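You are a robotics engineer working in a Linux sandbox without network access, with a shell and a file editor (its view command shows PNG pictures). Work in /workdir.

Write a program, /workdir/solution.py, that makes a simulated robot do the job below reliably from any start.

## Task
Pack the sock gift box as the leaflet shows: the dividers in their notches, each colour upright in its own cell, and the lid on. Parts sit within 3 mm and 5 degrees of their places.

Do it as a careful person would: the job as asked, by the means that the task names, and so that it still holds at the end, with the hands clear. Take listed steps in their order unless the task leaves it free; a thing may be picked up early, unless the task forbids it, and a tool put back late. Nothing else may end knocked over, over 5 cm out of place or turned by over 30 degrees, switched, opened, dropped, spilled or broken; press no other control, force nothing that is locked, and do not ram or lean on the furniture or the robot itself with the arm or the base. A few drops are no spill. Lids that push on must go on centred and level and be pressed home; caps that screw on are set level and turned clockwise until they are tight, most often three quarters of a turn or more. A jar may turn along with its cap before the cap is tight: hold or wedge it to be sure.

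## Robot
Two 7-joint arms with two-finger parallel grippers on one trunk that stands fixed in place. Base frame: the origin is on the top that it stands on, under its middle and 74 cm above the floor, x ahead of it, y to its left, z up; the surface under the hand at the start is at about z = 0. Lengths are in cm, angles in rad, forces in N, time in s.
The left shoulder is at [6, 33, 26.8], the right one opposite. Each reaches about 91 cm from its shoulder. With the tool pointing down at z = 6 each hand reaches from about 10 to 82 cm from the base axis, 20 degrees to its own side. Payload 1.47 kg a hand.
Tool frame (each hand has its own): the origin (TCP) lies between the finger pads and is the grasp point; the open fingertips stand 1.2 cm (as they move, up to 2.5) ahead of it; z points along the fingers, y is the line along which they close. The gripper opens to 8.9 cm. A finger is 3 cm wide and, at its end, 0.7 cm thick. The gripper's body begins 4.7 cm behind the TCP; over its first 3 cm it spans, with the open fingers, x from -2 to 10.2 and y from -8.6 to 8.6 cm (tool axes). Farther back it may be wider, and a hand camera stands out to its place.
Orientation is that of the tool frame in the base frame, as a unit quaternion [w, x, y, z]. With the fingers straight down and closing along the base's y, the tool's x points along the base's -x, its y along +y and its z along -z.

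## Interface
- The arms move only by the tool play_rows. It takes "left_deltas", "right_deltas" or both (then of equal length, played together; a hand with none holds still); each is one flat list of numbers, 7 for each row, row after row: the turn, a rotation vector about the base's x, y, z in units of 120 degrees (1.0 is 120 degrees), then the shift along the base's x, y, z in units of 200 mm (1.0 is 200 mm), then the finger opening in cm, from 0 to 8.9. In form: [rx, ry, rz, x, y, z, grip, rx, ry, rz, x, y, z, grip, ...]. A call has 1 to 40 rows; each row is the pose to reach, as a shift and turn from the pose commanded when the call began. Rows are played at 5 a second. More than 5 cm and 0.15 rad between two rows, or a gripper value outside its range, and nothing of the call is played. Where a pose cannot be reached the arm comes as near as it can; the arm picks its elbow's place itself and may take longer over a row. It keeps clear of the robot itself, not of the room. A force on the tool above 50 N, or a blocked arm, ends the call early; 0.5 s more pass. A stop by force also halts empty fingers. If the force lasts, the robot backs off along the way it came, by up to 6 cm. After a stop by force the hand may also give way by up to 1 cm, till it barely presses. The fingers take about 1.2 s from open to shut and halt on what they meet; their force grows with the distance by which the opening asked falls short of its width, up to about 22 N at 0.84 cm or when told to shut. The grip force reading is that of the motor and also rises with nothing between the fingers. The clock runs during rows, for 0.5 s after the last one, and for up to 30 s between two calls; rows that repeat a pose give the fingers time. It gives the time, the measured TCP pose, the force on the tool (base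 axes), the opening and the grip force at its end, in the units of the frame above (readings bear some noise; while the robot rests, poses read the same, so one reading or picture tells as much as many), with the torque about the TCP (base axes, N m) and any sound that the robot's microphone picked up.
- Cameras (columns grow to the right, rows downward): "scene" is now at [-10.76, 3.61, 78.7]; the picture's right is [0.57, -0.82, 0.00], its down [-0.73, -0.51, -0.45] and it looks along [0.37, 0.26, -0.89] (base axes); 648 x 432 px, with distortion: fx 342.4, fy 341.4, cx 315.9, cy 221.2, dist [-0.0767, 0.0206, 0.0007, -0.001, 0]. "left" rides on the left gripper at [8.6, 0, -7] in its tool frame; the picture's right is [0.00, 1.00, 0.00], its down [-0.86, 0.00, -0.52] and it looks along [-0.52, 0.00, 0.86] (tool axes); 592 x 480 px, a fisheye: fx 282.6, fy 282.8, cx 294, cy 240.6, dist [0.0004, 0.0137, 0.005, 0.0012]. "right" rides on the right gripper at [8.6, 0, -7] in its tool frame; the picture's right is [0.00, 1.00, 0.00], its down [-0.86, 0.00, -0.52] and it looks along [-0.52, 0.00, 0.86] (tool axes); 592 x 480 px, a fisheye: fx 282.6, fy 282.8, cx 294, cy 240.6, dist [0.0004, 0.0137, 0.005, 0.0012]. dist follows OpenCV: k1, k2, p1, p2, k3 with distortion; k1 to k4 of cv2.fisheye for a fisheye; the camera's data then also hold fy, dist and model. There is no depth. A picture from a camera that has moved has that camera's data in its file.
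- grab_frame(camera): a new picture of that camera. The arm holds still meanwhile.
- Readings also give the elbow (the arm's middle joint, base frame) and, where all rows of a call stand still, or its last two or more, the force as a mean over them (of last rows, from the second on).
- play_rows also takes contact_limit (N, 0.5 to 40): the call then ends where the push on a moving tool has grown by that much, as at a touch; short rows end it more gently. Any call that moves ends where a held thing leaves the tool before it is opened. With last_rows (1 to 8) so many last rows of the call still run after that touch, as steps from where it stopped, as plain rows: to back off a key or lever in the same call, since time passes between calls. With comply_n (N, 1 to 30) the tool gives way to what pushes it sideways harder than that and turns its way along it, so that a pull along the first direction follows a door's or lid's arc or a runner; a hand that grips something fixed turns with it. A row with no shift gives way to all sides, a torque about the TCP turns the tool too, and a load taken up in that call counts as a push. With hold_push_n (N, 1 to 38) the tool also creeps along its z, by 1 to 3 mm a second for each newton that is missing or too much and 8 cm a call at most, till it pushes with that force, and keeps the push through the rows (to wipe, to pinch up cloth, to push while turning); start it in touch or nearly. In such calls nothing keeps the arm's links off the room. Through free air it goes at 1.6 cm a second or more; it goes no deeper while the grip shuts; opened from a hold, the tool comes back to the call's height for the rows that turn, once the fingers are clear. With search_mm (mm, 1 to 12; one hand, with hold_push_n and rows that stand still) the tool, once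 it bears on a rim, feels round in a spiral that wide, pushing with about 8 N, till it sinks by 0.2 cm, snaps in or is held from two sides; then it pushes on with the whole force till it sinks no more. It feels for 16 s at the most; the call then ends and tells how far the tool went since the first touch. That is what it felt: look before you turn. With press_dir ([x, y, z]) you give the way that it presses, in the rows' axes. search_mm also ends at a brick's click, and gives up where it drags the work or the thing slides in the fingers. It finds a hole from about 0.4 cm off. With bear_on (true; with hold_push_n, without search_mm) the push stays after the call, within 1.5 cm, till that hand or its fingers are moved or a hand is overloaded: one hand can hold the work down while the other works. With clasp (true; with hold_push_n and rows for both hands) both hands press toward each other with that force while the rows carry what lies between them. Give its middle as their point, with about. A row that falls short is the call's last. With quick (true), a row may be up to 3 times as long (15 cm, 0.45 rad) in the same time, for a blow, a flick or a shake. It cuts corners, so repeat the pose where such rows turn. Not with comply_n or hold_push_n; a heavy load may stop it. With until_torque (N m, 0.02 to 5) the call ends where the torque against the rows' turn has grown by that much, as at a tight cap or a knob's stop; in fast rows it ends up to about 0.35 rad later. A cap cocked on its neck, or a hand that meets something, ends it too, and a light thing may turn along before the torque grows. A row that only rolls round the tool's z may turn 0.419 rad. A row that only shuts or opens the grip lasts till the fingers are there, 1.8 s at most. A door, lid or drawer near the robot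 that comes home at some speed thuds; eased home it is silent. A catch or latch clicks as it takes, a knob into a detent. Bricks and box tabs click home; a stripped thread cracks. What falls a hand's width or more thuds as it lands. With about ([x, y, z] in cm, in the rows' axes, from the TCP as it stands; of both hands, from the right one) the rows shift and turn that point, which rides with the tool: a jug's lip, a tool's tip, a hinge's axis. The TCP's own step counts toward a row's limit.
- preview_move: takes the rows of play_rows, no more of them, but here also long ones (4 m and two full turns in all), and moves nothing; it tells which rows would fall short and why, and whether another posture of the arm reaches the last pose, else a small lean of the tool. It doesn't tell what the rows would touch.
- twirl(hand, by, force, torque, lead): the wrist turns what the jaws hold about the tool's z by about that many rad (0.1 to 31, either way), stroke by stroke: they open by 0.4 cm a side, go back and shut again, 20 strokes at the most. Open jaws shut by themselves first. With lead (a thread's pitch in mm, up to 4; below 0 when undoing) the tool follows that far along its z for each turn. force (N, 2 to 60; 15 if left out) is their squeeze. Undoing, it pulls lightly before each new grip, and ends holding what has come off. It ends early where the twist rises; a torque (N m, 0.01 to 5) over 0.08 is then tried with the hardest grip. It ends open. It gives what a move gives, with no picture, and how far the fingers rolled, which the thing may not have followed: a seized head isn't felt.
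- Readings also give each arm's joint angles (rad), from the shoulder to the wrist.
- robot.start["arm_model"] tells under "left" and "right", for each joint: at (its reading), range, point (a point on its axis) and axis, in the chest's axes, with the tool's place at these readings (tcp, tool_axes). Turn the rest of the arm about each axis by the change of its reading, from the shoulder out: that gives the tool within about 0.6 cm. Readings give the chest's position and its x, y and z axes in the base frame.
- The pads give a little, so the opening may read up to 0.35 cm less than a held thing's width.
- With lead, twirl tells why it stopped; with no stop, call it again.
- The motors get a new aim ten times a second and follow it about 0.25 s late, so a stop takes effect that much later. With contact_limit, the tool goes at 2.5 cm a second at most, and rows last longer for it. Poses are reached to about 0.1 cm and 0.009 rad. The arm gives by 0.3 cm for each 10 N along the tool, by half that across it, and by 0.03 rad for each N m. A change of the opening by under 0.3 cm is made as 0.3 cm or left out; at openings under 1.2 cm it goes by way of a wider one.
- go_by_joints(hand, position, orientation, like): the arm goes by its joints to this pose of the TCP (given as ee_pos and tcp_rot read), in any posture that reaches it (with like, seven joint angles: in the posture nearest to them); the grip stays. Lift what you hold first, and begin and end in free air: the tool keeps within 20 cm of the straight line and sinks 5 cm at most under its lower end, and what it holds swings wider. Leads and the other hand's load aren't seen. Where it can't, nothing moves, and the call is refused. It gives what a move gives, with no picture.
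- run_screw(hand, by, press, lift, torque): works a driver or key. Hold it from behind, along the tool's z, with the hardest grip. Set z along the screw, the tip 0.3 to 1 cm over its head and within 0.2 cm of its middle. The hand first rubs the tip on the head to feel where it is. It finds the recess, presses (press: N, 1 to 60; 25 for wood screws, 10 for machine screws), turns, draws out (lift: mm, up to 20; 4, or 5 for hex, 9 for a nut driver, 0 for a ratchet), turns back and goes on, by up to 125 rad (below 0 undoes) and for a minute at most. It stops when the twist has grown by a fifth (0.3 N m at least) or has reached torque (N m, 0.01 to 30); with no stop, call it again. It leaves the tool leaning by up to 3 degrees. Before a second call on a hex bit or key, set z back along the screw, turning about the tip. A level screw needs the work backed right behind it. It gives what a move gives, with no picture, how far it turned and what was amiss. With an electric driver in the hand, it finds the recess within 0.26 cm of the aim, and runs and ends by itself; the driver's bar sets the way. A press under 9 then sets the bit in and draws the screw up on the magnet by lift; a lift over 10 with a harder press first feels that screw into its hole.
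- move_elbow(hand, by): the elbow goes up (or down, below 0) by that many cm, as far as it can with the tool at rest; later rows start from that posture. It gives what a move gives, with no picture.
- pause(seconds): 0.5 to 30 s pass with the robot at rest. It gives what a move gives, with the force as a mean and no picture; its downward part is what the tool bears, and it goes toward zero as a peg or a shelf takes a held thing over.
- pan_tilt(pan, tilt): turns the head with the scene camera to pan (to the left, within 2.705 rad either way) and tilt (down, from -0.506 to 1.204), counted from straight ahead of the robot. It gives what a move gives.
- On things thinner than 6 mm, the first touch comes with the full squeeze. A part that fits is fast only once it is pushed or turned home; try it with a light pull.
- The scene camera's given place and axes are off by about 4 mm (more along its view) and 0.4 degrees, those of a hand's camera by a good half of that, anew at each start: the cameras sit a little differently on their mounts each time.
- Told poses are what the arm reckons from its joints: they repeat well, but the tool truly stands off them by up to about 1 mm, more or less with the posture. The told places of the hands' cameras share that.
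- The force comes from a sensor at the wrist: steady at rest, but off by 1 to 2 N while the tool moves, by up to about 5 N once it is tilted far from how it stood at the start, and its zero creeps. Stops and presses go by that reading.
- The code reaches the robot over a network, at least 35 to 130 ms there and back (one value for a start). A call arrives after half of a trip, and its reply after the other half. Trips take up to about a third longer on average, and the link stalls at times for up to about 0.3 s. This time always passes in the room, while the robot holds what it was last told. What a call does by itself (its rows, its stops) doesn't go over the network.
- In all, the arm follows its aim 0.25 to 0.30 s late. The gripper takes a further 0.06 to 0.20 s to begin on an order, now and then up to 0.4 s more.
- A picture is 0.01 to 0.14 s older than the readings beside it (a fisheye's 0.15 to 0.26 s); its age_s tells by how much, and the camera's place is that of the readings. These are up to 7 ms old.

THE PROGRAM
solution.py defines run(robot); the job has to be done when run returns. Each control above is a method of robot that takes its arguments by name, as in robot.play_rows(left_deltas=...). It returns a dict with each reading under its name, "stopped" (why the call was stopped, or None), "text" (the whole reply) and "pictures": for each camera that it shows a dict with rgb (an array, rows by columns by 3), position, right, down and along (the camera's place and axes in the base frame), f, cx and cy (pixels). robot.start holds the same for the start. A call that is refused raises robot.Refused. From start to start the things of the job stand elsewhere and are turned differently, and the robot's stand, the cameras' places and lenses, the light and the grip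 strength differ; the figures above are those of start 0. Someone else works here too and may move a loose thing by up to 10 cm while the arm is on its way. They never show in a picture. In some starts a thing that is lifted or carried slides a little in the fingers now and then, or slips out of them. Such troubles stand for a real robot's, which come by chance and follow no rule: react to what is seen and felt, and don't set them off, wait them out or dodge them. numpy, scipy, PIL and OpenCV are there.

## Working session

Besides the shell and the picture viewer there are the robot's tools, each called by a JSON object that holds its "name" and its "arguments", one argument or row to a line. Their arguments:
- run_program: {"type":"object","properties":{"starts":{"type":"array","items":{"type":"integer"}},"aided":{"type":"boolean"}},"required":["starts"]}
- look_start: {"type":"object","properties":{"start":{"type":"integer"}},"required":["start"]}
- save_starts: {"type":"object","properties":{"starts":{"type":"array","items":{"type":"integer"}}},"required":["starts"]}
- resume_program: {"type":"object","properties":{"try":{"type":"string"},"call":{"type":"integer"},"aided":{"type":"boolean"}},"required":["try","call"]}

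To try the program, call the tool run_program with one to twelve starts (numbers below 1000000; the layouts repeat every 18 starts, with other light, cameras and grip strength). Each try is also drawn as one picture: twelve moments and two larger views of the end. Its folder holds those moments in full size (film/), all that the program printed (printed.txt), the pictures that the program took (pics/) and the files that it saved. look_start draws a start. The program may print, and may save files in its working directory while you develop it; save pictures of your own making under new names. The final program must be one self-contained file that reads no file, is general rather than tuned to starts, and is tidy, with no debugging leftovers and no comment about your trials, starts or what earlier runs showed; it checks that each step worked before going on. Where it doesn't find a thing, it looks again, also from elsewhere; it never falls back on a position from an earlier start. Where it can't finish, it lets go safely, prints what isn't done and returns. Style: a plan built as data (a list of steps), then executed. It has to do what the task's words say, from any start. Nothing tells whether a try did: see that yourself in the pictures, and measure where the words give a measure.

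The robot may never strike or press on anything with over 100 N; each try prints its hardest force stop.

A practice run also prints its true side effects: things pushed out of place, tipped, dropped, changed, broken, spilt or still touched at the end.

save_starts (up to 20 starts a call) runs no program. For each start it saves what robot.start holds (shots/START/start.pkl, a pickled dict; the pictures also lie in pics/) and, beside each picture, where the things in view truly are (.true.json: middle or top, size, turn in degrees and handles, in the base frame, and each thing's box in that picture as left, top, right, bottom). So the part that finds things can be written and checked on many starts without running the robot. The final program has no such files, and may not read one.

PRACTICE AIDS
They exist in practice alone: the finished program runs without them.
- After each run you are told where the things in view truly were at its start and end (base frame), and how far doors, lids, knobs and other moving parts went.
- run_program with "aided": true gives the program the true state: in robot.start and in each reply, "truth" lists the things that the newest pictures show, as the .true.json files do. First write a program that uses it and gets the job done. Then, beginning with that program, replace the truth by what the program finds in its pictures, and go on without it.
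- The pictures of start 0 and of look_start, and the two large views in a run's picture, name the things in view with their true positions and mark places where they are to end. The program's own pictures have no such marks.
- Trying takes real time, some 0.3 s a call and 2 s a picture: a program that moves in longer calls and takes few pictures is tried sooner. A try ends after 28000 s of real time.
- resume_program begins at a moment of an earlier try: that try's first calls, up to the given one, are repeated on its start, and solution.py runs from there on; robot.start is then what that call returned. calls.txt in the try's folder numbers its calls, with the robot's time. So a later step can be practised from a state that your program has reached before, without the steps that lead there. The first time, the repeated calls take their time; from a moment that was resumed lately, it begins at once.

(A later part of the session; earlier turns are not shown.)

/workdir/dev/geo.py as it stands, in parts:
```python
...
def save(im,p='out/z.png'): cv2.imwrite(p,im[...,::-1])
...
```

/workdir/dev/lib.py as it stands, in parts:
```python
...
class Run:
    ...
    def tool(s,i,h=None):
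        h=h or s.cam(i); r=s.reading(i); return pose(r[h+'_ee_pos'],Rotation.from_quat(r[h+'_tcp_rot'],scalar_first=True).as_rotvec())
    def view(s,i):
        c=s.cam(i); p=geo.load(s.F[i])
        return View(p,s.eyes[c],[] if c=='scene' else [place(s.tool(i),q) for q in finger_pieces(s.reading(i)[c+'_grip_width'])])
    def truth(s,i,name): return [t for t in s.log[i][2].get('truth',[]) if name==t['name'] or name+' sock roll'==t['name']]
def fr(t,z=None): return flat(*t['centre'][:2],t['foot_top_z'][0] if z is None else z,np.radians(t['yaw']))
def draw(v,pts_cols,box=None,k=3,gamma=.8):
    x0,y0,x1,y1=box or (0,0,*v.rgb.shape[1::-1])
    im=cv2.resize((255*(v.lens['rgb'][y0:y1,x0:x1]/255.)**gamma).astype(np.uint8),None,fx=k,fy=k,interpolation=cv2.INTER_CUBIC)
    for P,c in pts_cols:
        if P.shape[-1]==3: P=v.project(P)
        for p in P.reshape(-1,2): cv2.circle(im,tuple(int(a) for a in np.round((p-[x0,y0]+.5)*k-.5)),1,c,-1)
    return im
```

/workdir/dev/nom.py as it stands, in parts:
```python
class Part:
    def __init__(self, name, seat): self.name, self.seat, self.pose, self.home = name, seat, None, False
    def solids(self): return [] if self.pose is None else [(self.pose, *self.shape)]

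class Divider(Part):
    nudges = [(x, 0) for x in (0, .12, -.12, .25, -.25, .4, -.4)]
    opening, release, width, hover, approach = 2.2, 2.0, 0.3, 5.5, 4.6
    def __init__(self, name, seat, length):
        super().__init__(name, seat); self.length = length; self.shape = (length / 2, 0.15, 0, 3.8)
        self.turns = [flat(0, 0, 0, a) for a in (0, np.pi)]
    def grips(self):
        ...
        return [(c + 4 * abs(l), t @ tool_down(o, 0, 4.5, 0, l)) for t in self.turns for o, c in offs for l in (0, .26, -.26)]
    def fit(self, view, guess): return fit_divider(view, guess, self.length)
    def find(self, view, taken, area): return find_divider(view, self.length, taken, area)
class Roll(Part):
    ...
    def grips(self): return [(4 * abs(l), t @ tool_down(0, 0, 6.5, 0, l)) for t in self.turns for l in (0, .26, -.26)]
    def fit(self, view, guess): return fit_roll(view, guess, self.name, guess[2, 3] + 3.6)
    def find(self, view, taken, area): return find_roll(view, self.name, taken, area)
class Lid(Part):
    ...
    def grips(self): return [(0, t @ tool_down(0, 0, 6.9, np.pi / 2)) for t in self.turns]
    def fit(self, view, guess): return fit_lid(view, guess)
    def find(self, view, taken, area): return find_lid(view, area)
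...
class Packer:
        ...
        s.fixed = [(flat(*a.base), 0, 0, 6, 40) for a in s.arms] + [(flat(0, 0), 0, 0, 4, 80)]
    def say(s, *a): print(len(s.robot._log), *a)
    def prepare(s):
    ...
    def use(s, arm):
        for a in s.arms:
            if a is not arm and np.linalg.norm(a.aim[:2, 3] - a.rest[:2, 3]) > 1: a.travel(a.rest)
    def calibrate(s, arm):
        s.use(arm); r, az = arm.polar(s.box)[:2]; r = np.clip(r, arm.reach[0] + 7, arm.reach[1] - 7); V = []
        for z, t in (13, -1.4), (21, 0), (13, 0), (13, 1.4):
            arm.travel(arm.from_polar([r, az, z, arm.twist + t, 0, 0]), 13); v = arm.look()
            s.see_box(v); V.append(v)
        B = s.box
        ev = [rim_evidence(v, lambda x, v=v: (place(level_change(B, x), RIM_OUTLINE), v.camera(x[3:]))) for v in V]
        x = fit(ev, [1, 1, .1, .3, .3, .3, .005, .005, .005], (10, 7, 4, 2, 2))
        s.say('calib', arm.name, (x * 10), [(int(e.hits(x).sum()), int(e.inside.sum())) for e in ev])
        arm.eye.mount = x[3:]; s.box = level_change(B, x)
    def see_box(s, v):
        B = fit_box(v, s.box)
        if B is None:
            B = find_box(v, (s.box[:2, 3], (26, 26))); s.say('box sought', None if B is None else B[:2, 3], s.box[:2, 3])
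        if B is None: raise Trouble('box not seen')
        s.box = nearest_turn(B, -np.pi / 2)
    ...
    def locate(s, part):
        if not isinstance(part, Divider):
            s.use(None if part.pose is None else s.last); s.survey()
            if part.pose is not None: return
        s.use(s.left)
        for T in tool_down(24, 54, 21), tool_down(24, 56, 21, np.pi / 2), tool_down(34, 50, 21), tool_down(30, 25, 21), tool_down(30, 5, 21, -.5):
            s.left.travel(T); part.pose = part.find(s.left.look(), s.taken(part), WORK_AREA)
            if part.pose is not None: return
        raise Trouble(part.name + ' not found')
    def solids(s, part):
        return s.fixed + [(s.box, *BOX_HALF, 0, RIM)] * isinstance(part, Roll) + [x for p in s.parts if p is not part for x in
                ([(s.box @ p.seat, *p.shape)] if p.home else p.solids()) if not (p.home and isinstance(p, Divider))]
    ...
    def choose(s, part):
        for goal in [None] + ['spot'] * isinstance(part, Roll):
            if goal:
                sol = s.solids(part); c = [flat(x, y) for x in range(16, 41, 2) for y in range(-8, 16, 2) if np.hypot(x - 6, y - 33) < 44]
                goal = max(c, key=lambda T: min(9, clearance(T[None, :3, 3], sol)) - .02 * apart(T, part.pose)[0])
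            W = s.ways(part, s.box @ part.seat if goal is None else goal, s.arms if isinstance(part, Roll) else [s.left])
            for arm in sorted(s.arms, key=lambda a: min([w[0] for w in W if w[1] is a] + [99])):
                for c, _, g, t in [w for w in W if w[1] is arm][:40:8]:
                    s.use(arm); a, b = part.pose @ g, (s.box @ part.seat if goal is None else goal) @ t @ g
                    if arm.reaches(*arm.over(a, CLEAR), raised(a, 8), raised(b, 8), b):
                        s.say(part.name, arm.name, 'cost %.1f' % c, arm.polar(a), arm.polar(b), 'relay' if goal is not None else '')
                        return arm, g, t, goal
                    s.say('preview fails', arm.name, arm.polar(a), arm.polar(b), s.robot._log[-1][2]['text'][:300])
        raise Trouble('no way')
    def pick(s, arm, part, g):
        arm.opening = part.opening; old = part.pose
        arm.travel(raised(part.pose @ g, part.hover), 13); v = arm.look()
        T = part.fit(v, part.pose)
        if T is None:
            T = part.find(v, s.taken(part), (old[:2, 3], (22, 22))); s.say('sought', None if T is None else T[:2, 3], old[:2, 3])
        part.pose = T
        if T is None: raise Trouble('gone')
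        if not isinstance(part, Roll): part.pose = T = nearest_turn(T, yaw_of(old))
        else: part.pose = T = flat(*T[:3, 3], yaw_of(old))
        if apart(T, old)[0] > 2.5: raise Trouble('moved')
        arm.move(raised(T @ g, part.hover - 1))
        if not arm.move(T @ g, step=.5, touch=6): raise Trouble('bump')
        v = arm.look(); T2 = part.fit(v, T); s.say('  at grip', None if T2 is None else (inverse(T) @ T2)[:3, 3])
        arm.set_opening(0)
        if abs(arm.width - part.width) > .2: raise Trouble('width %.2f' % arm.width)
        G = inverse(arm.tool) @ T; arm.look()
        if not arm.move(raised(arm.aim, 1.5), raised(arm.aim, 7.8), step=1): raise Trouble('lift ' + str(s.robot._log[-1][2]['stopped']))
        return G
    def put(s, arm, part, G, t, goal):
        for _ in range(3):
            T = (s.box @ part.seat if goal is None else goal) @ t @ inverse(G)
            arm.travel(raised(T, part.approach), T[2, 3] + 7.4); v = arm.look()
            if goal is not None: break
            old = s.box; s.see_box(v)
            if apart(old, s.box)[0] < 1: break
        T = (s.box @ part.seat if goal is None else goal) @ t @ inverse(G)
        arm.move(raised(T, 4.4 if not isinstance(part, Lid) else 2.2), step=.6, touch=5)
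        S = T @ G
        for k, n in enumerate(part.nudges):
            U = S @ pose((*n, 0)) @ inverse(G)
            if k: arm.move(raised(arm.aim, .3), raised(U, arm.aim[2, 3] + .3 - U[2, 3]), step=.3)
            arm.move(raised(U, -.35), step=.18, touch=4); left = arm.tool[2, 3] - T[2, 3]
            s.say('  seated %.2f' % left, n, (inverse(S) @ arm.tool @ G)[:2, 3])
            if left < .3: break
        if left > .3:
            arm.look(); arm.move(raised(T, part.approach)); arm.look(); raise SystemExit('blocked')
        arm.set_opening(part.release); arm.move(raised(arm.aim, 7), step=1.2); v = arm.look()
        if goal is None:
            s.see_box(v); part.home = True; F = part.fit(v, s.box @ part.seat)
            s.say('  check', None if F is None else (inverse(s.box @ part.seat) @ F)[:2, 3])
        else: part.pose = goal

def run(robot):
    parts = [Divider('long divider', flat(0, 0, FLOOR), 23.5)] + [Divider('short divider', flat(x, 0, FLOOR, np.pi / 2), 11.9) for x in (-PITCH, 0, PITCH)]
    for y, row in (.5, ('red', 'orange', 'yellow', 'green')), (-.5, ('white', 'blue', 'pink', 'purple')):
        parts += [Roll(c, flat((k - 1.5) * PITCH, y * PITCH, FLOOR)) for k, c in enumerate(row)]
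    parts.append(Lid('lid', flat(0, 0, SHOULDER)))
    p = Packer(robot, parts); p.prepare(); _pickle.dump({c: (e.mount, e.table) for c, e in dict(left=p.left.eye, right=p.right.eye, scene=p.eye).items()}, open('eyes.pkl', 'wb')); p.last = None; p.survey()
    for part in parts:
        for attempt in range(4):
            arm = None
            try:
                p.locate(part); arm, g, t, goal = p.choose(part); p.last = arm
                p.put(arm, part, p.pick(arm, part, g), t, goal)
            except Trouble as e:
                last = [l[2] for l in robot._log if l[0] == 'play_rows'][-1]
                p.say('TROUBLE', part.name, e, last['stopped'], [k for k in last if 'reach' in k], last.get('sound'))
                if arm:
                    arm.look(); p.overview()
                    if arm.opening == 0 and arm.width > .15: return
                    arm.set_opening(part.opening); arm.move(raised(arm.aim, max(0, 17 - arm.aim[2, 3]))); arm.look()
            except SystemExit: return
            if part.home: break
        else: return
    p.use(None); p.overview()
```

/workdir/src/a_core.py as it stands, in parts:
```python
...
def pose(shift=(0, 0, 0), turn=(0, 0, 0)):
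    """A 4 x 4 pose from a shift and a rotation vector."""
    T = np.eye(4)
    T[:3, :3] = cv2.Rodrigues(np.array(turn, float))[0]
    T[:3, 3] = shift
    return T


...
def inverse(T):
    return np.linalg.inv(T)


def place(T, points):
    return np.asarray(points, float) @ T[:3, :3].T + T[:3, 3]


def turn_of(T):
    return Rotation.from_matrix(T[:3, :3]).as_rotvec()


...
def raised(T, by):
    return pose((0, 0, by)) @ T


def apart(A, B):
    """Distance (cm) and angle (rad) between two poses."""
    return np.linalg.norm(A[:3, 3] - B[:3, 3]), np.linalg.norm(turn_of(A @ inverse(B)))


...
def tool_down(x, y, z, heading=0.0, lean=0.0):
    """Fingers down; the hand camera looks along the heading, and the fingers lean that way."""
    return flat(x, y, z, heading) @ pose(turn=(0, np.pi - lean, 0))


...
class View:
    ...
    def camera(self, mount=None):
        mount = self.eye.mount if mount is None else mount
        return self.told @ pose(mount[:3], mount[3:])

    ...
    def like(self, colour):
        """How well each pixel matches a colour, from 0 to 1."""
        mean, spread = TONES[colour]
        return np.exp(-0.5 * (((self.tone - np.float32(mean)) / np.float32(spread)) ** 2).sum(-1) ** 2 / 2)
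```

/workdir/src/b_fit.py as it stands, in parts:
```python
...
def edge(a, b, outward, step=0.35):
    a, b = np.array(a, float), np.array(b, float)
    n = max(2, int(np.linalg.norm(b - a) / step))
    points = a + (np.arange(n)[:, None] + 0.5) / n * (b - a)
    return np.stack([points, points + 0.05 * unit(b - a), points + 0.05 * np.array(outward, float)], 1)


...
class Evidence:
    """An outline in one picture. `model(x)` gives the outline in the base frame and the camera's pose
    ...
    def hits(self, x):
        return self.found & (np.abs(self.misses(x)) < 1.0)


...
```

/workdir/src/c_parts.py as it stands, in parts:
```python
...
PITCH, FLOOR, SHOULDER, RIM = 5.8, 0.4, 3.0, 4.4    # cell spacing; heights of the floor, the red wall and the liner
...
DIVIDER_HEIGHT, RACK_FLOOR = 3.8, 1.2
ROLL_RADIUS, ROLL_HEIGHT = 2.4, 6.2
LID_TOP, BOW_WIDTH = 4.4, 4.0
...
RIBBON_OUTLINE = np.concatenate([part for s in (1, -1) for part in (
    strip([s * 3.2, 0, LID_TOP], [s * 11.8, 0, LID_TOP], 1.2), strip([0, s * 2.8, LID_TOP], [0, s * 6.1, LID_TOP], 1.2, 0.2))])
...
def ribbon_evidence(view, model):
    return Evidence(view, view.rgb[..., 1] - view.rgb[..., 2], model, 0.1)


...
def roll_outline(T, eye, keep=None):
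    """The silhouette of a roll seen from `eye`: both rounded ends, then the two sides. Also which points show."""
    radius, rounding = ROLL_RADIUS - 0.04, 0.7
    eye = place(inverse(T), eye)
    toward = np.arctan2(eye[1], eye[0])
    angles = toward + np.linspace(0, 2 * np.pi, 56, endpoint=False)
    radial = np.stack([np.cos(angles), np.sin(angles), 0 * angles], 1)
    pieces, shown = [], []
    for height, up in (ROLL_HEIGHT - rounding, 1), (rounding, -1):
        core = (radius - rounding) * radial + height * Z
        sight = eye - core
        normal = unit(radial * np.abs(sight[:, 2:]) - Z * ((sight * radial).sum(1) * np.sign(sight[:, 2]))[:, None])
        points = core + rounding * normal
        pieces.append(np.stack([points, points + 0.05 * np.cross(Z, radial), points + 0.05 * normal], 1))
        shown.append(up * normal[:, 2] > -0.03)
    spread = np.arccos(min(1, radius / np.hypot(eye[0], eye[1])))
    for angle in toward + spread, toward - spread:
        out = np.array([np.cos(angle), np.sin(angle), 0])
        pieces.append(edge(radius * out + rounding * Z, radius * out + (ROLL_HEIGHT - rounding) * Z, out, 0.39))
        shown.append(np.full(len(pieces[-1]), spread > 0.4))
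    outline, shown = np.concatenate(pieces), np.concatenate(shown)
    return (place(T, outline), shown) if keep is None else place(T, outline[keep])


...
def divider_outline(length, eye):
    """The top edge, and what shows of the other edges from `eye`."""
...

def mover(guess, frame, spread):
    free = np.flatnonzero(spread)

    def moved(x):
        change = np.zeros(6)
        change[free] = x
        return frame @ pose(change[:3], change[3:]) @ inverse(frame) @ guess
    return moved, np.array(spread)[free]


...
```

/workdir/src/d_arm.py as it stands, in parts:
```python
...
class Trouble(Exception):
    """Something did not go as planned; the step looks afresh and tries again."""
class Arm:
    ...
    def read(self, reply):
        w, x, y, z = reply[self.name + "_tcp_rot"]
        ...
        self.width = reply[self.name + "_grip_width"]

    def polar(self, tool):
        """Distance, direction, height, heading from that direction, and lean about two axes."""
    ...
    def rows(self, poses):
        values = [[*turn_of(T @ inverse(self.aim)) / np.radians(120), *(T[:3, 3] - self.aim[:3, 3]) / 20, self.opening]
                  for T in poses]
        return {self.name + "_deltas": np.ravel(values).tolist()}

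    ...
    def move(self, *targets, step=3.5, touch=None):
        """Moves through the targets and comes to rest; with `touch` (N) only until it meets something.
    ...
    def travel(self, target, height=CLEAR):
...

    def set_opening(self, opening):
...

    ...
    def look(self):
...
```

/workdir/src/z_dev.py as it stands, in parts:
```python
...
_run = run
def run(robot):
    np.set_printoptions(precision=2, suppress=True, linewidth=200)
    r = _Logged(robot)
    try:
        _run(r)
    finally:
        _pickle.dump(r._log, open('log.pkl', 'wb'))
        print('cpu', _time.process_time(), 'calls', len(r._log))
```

View /workdir/out/z.png

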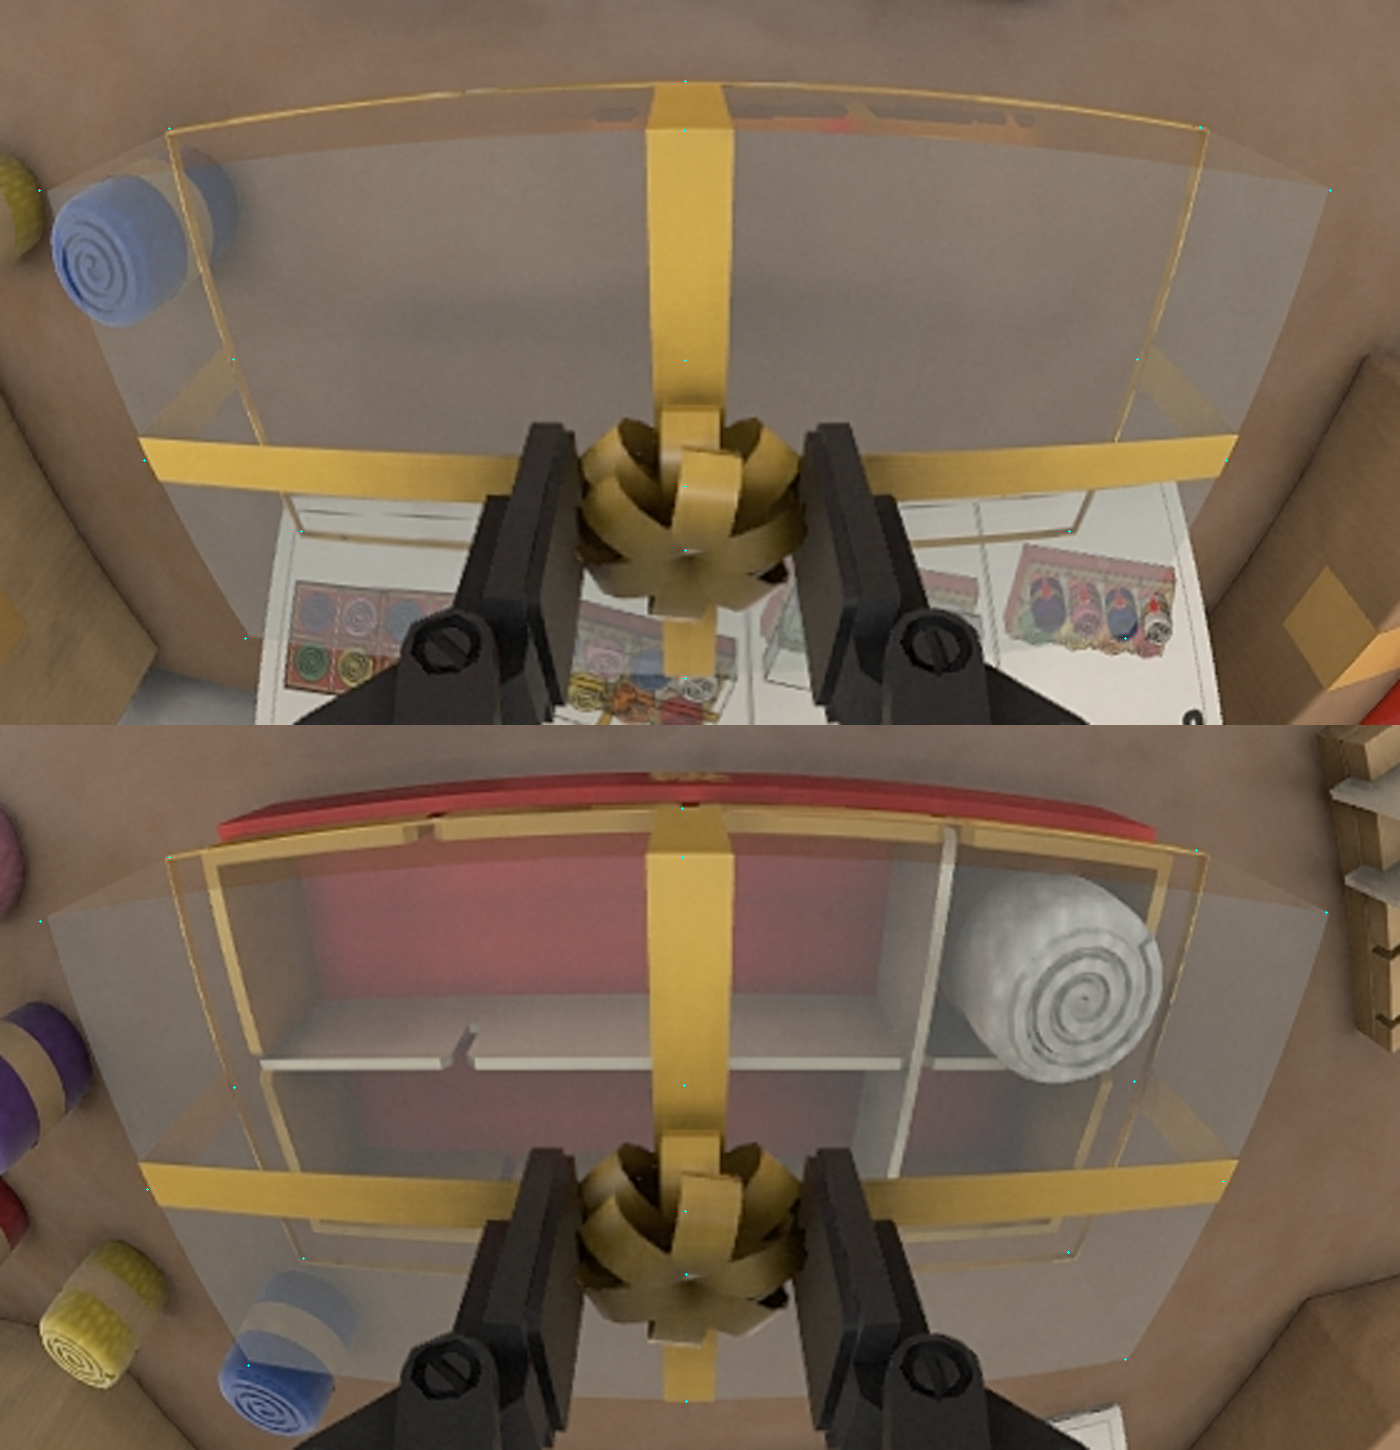

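```bash
cd /workdir && python - <<'E'
s=open('src/c_parts.py').read()
s=s[:s.index('def mover(')]
s+='''def band_outline(eye):
    """Both edges of a roll's paper band where they face `eye`, seen as the borders of the wool."""
    angles = np.arctan2(eye[1], eye[0]) + np.linspace(-0.8, 0.8, 15)
    radial = np.stack([np.cos(angles), np.sin(angles), 0 * angles], 1)
    return np.concatenate([np.stack([radial * ROLL_RADIUS + height * Z + d for d in (0, 0.05 * np.cross(Z, radial), 0.05 * out * Z)], 1)
                           for height, out in zip(BAND, (1, -1))])


RIBBON_ENDS = np.concatenate([part for s in (1, -1) for part in (
    edge([s * 12.25, -0.45, LID_TOP], [s * 12.25, 0.45, LID_TOP], s * X, 0.08),
    edge([-0.45, s * 6.45, LID_TOP], [0.45, s * 6.45, LID_TOP], s * Y, 0.08))])


def mover(guess, frame, spread):
    """How the unknowns move a pose: shifts and turns in that frame, those with a spread over zero."""
    free = np.flatnonzero(spread)

    def moved(x):
        change = np.zeros(6)
        change[free] = x
        return frame @ pose(change[:3], change[3:]) @ inverse(frame) @ guess
    return moved, np.array(spread)[free]
'''
s=s.replace("ROLL_RADIUS, ROLL_HEIGHT = 2.4, 6.2","ROLL_RADIUS, ROLL_HEIGHT, BAND = 2.4, 6.2, (1.7, 3.3)")
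open('src/c_parts.py','w').write(s)

s=open('dev/nom.py').read()
s=s.replace('''    def solids(self): return [] if self.pose is None else [(self.pose, *self.shape)]
''','''    def solids(self): return [] if self.pose is None else [(self.pose, *self.shape)]
    def in_hand(self, views, guess, tool):
        moved, spread = mover(guess, tool, [0.5, 0.05, 0.5, 0, 0.1, 0.01])
        ev = [self.evidence(v, guess, moved) for v in views]
        x = fit(ev[:1], spread, (20, 8, 4, 2))
        x = fit(ev, spread, (7, 5, 3, 2, 2), x)
        return moved(x), x, [round(e.hits(x).sum() / max(1, e.inside.sum()), 2) for e in ev]
''')
s=s.replace('''    def fit(self, view, guess): return fit_divider''','''    def evidence(self, v, guess, moved):
        o = divider_outline(self.length, place(inverse(guess), v.camera()[:3, 3]))
        return Evidence(v, (v.rgb[..., 2] / 2) ** 1.75 * 2, lambda x: (place(moved(x), o), v.camera()), 0.1)
    def fit(self, view, guess): return fit_divider''')
s=s.replace('''    def fit(self, view, guess): return fit_roll''','''    def evidence(self, v, guess, moved):
        eye = v.camera()[:3, 3]; keep = roll_outline(guess, eye)[1]; band = band_outline(place(inverse(guess), eye))
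        return Evidence(v, v.like(self.name), lambda x: (np.concatenate([roll_outline(moved(x), eye, keep), place(moved(x), band)]), v.camera()), .15, True)
    def fit(self, view, guess): return fit_roll''')
s=s.replace('''    def fit(self, view, guess): return fit_lid''','''    def evidence(self, v, guess, moved):
        o = np.concatenate([RIBBON_OUTLINE, RIBBON_ENDS])
        return ribbon_evidence(v, lambda x: (place(moved(x), o), v.camera()))
    def fit(self, view, guess): return fit_lid''')
a=s.index("    def put(s"); b=s.index("def run(robot)")
s=s[:a]+'''    def watch(s, arm, part):
        if not isinstance(part, Divider): return []
        x, y = (s.box @ part.seat)[:2, 3]; W = tool_down(x + 7, y - 21, 16, np.pi); s.right.opening = 0
        if apart(W, s.right.aim)[0] > 1.5: s.right.travel(W)
        return [s.right.look()]
    def measure(s, arm, part, G, box=True):
        v = arm.look()
        if box: s.see_box(v)
        P, x, q = part.in_hand([v] + s.watch(arm, part), arm.tool @ G, arm.tool)
        s.say('  in hand', x[:3], np.degrees(x[3:]), q, s.err(part, P))
        return inverse(arm.tool) @ P
    def err(s, part, P):
        c = place(P, [0, 0, dict(Divider=1.9, Roll=3.1, Lid=3.2)[type(part).__name__]])
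        L = [t for l in s.robot._log[-4:] if isinstance(l[2], dict) for t in l[2].get('truth', []) if part.name in t['name']]
        if not L: return ''
        t = min(L[::-1], key=lambda t: np.linalg.norm(c - t['centre']))
        return 'err', c - t['centre'], t['tilt'], round(float(np.degrees(np.arccos(min(1, P[2, 2])))), 1)
    def put(s, arm, part, G, t, goal):
        seat = lambda: (s.box @ part.seat if goal is None else goal) @ t
        for _ in range(4):
            T = seat() @ inverse(G)
            if apart(raised(T, part.approach), arm.aim)[0] > 3: arm.travel(raised(T, part.approach), T[2, 3] + 7.4)
            elif not arm.move(raised(T, part.approach), step=1): raise Trouble('hover')
            G = s.measure(arm, part, G, goal is None)
            d = apart(seat() @ inverse(G), T)
            if d[0] < .5 and d[1] < .03: break
        S = seat(); T = S @ inverse(G)
        arm.move(raised(T, 4.4 if not isinstance(part, Lid) else 2.2), step=.6, touch=5)
        for k, n in enumerate(part.nudges):
            U = S @ pose((*n, 0)) @ inverse(G)
            if k: arm.move(raised(arm.aim, .3), raised(U, arm.aim[2, 3] + .3 - U[2, 3]), step=.3)
            arm.move(raised(U, -.35), step=.18, touch=4); left = arm.tool[2, 3] - U[2, 3]
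            if left < .3: break
            s.say('  stopped %.2f' % left, n, (inverse(S) @ arm.tool @ G)[:2, 3])
            G = s.measure(arm, part, G, goal is None); S = seat()
        if left > .3:
            arm.look(); raise SystemExit('blocked')
        arm.set_opening(part.release); arm.move(raised(arm.aim, 7), step=1.2); v = arm.look()
        if goal is None:
            s.see_box(v); part.home = True; F = part.fit(v, s.box @ part.seat)
            s.say('  check %.2f' % left, None if F is None else (inverse(s.box @ part.seat) @ F)[:2, 3], s.err(part, s.box @ part.seat)[1:3])
        else: part.pose = goal

'''+s[b:]
s=s.replace("for x in (-PITCH, 0, PITCH)]","for x in (PITCH, 0, -PITCH)]")
s=s.replace("        s.use(s.left)\n        for T in","        for T in")
s=s.replace("s.use(arm); a, b =","(isinstance(part, Divider) and s.right.opening == 0) or s.use(arm); a, b =")
s=s.replace("v = arm.look(); T2 = part.fit(v, T); s.say('  at grip', None if T2 is None else (inverse(T) @ T2)[:3, 3])","v = arm.look(); T2 = part.fit(v, T)\n        if T2 is None or apart(T, T2)[0] > .2: s.say('  at grip', None if T2 is None else (inverse(T) @ T2)[:3, 3])")
s=s.replace("s.say(part.name, arm.name, 'cost %.1f' % c, arm.polar(a), arm.polar(b), 'relay' if goal is not None else '')","s.say(part.name, arm.name, 'cost %.1f' % c, 'relay' if goal is not None else '')")
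s=s.replace("        s.say('calib', arm.name, (x * 10), [(int(e.hits(x).sum()), int(e.inside.sum())) for e in ev])\n","")
s=s.replace("G = inverse(arm.tool) @ T; arm.look()","G = inverse(arm.tool) @ T")
s=s.replace("s.use(None if part.pose is None else s.last)","s.use(None if part.pose is None or part.name == 'red' else s.last)")
s=s.replace("print(len(s.robot._log), *a)","print(len(s.robot._log), *[str(x).replace('array', '').replace('np.float64', '') for x in a])")
open('dev/nom.py','w').write(s)
E
cat > build.sh <<'E'
cat src/a_core.py src/b_fit.py src/c_parts.py src/d_arm.py ${1:-dev/nom.py} src/z_dev.py > solution.py
E
sh build.sh; cat > dev/q.py <<'E'
exec(open('dev/lib.py').read())
R=Run(5)
for i,name in (98,'white'),(100,'white'),(105,'white'),(107,'white'),(116,'lid'),(118,'lid'),(121,'lid'),(131,'lid'):
    v=R.view(i); t=R.truth(i,name if name!='lid' else 'sock box lid')[0]; p=Roll(name,None) if name!='lid' else Lid(name,None)
    for d in (0,0,0,0),(.3,.3,.1,0),(-.3,.4,-.1,0):
        T=fr(t); tool=R.tool(i)
        P,x,q=p.in_hand([v],tool@pose((d[0],0,d[1]),(0,d[2],0))@inverse(tool)@T,tool)
        D=inverse(tool)@P@inverse(T)@tool
        print(i,name,(P-T)[:3,3],np.degrees(turn_of(D)),q)
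E
python dev/q.py
```

```text
98 white [ 0.071 -0.035 -0.238] [0.    3.744 0.005] [np.float64(0.54)]
98 white [ 0.065 -0.028 -0.237] [-0.002  3.859  0.033] [np.float64(0.54)]
98 white [ 0.13  -0.103 -0.267] [-0.001  2.839 -0.015] [np.float64(0.51)]
100 white [-0.101  0.15  -0.111] [0.    6.228 0.014] [np.float64(0.71)]
100 white [ 0.143 -0.088 -0.488] [-0.001 -1.775  0.028] [np.float64(0.41)]
100 white [-0.096  0.145 -0.118] [-0.001  6.183 -0.022] [np.float64(0.71)]
105 white [-0.174  0.237 -0.12 ] [-0.     6.677  0.012] [np.float64(0.66)]
105 white [ 0.074 -0.015 -0.481] [-0.001 -1.967  0.027] [np.float64(0.44)]
105 white [-0.167  0.231 -0.131] [-0.001  6.642 -0.027] [np.float64(0.68)]
107 white [ 0.582 -0.647 -0.46 ] [ 0.    -3.915  0.008] [np.float64(0.3)]
107 white [ 0.437 -0.458 -1.084] [-0.     3.443  0.003] [np.float64(0.3)]
107 white [ 1.571 -1.691  0.07 ] [ -0.003 -26.307  -0.061] [np.float64(0.37)]
116 lid [-0.026  0.05  -0.061] [ 0.     0.13  -0.144] [np.float64(0.95)]
116 lid [-0.026  0.05  -0.061] [ 0.007  0.133 -0.14 ] [np.float64(0.95)]
116 lid [-0.023  0.051 -0.062] [-0.007  0.116 -0.148] [np.float64(0.95)]
118 lid [-0.031  0.083 -0.083] [ 0.     0.029 -0.181] [np.float64(0.9)]
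118 lid [-0.031  0.082 -0.084] [ 0.009  0.031 -0.174] [np.float64(0.9)]
118 lid [-0.023  0.083 -0.089] [-0.009 -0.005 -0.186] [np.float64(0.9)]
121 lid [-0.122  0.083  0.039] [-0.     0.052  0.289] [np.float64(0.85)]
121 lid [-0.116  0.085  0.034] [-0.014  0.041  0.28 ] [np.float64(0.87)]
121 lid [-0.122  0.081  0.039] [0.015 0.047 0.297] [np.float64(0.85)]
131 lid [-0.072  0.024 -0.046] [0.    0.023 0.349] [np.float64(0.89)]
131 lid [-0.059  0.024 -0.047] [-0.017 -0.103  0.34 ] [np.float64(0.89)]
131 lid [-0.058  0.022 -0.047] [ 0.018 -0.129  0.357] [np.float64(0.89)]
```

```bash
cd /workdir && cat > dev/q.py <<'E'
exec(open('dev/lib.py').read())
R=Run(5); ims=[]
for i,name in (98,'white'),(100,'white'),(105,'white'):
    v=R.view(i); t=R.truth(i,name)[0]; p=Roll(name,None); T=fr(t); print(t)
    e=p.evidence(v,T,lambda x:T)
    ims.append(draw(v,[(e.model(0)[0][:,0],(0,255,255))],(225,195,365,375),4))
geo.save(np.hstack(ims))
E
python dev/q.py
```

```text
{'name': 'white sock roll', 'centre': [26.2, 11.9, 3.1], 'size': [4.8, 4.8, 6.2], 'yaw': 93.0, 'tilt': 0, 'foot_top_z': [0.0, 6.2]}
{'name': 'white sock roll', 'centre': [26.2, 11.9, 11.1], 'size': [4.8, 4.8, 6.2], 'yaw': 93.0, 'tilt': 0, 'foot_top_z': [8.0, 14.2]}
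{'name': 'white sock roll', 'centre': [22.2, 38.7, 9.0], 'size': [4.8, 4.8, 6.2], 'yaw': 91.0, 'tilt': 0, 'foot_top_z': [5.9, 12.1]}
```

View /workdir/out/z.png

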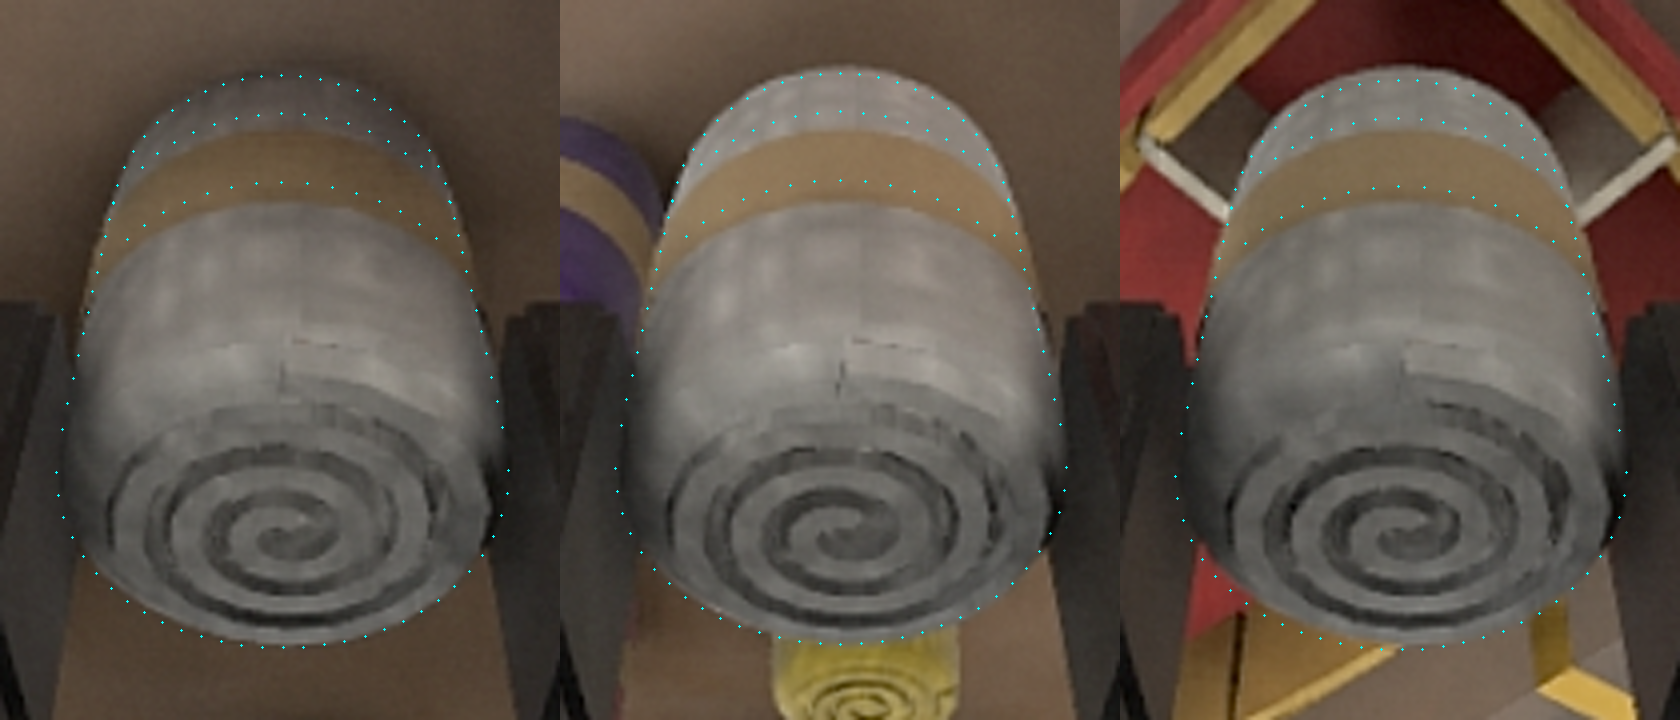

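```bash
cd /workdir && python - <<'E'
s=open('src/c_parts.py').read()
s=s.replace("BAND = 2.4, 6.2, (1.7, 3.3)","BAND = 2.4, 6.2, (2.1, 3.7)\nROUNDING = (0.9, 0.55)")
s=s.replace("radius, rounding = ROLL_RADIUS - 0.04, 0.7","radius = ROLL_RADIUS - 0.04")
s=s.replace("for height, up in (ROLL_HEIGHT - rounding, 1), (rounding, -1):\n        core = (radius - rounding) * radial + height * Z","heights = ROLL_HEIGHT - ROUNDING[0], ROUNDING[1]\n    for height, rounding, up in zip(heights, ROUNDING, (1, -1)):\n        core = (radius - rounding) * radial + height * Z")
s=s.replace("edge(radius * out + rounding * Z, radius * out + (ROLL_HEIGHT - rounding) * Z, out, 0.39)","edge(radius * out + heights[1] * Z, radius * out + heights[0] * Z, out, 0.39)")
open('src/c_parts.py','w').write(s)
s=open('dev/nom.py').read()
s=s.replace("[round(e.hits(x).sum() / max(1, e.inside.sum()), 2) for e in ev]","np.array([e.hits(x).sum() / max(1, e.inside.sum()) for e in ev])")
open('dev/nom.py','w').write(s)
E
sh build.sh; cat > dev/q.py <<'E'
exec(open('dev/lib.py').read())
R=Run(5)
for i,name in (98,'white'),(100,'white'),(105,'white'),(107,'white'):
    v=R.view(i); t=R.truth(i,name if name!='lid' else 'sock box lid')[0]; p=Roll(name,None) if name!='lid' else Lid(name,None)
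    for d in (0,0,0,0),(.3,.3,.1,0),(-.3,.4,-.1,0),(0,.4,.1,0),(0,.4,-.1,0):
        T=fr(t); tool=R.tool(i)
        P,x,q=p.in_hand([v],tool@pose((d[0],0,d[1]),(0,d[2],0))@inverse(tool)@T,tool)
        D=inverse(tool)@P@inverse(T)@tool
        print(i,name,(P-T)[:3,3],np.degrees(turn_of(D)),q)
E
python dev/q.py
```

```text
98 white [-0.02   0.028  0.095] [-0.    -0.3   -0.001] [0.634]
98 white [ 0.121 -0.098 -0.604] [-0.001  2.332  0.015] [0.408]
98 white [-0.015  0.023  0.088] [-0.    -0.338 -0.005] [0.624]
98 white [-0.021  0.03   0.088] [-0.    -0.219  0.002] [0.634]
98 white [-0.016  0.023  0.093] [-0.    -0.374 -0.001] [0.624]
100 white [-0.046  0.089  0.155] [ 0.     0.347 -0.002] [0.894]
100 white [ 0.13  -0.095 -0.547] [-0.001  2.259  0.028] [0.673]
100 white [-0.044  0.088  0.155] [-0.002  0.319 -0.035] [0.894]
100 white [ 0.131 -0.096 -0.552] [-0.001  2.286  0.011] [0.673]
100 white [ 0.131 -0.098 -0.544] [-0.     2.173 -0.006] [0.673]
105 white [-0.097  0.169  0.12 ] [ 0.     0.748 -0.009] [0.894]
105 white [ 0.066 -0.018 -0.564] [-0.002  2.579  0.037] [0.691]
105 white [-0.094  0.166  0.115] [-0.003  0.738 -0.054] [0.894]
105 white [ 0.067 -0.019 -0.57 ] [-0.001  2.607  0.014] [0.691]
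105 white [ 0.066 -0.022 -0.562] [-0.001  2.515 -0.015] [0.691]
107 white [ 0.076 -0.046  0.052] [-0.    -0.881 -0.01 ] [0.305]
107 white [ 0.182 -0.202 -0.639] [ 0.     1.622 -0.007] [0.235]
107 white [ 1.586 -1.746  0.084] [  0.002 -26.32    0.037] [0.347]
107 white [ 0.102 -0.109 -0.595] [ 0.     2.711 -0.002] [0.255]
107 white [ 1.583 -1.74   0.123] [  0.001 -26.672   0.02 ] [0.337]
```

```bash
cd /workdir && python - <<'E'
s=open('dev/nom.py').read()
s=s.replace('''        x = fit(ev[:1], spread, (20, 8, 4, 2))
        x = fit(ev, spread, (7, 5, 3, 2, 2), x)
''','''        best = -1
        for dz, tilt in itertools.product((0, .45), (0, .09, -.09)):
            x = fit(ev, spread, (6, 4, 3, 2), fit(ev[:1], spread, (9, 5, 3), (0, 0, dz, tilt, 0)))
            score = sum(e.hits(x).sum() / max(1, e.inside.sum()) for e in ev)
            if score > best: best, start = score, x
        x = fit(ev, spread, (2,), start)
''')
open('dev/nom.py','w').write(s)
E
sh build.sh; time python dev/q.py
```

```text
98 white [-0.02   0.029  0.095] [-0.    -0.288 -0.001] [0.624]
98 white [ 0.122 -0.098 -0.604] [-0.001  2.331  0.015] [0.398]
98 white [-0.015  0.022  0.087] [-0.    -0.335 -0.005] [0.624]
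98 white [ 0.123 -0.102 -0.61 ] [-0.     2.344  0.003] [0.408]
98 white [-0.016  0.023  0.092] [-0.    -0.374 -0.001] [0.624]
100 white [-0.046  0.09   0.158] [ 0.     0.335 -0.002] [0.904]
100 white [ 0.13  -0.095 -0.545] [-0.001  2.251  0.029] [0.673]
100 white [-0.042  0.086  0.147] [-0.002  0.341 -0.034] [0.904]
100 white [ 0.132 -0.097 -0.553] [-0.001  2.289  0.012] [0.673]
100 white [-0.043  0.086  0.149] [-0.001  0.326 -0.013] [0.894]
105 white [-0.098  0.169  0.122] [ 0.     0.742 -0.009] [0.894]
105 white [ 0.065 -0.018 -0.563] [-0.002  2.574  0.037] [0.691]
105 white [-0.095  0.166  0.116] [-0.003  0.739 -0.053] [0.894]
105 white [ 0.067 -0.019 -0.57 ] [-0.001  2.609  0.014] [0.691]
105 white [-0.095  0.166  0.118] [-0.001  0.717 -0.025] [0.894]
107 white [0.013 0.032 0.104] [-0.    -0.297 -0.002] [0.383]
107 white [-0.202  0.234 -0.376] [-0.001  6.292  0.011] [0.247]
107 white [ 1.511 -1.557  0.244] [ -0.008 -26.515  -0.169] [0.433]
107 white [-0.196  0.227 -0.388] [-0.     6.275  0.003] [0.237]
107 white [ 1.512 -1.562  0.247] [ -0.006 -26.602  -0.123] [0.423]
real	0m4.046s
user	0m4.147s
sys	0m0.088s
```

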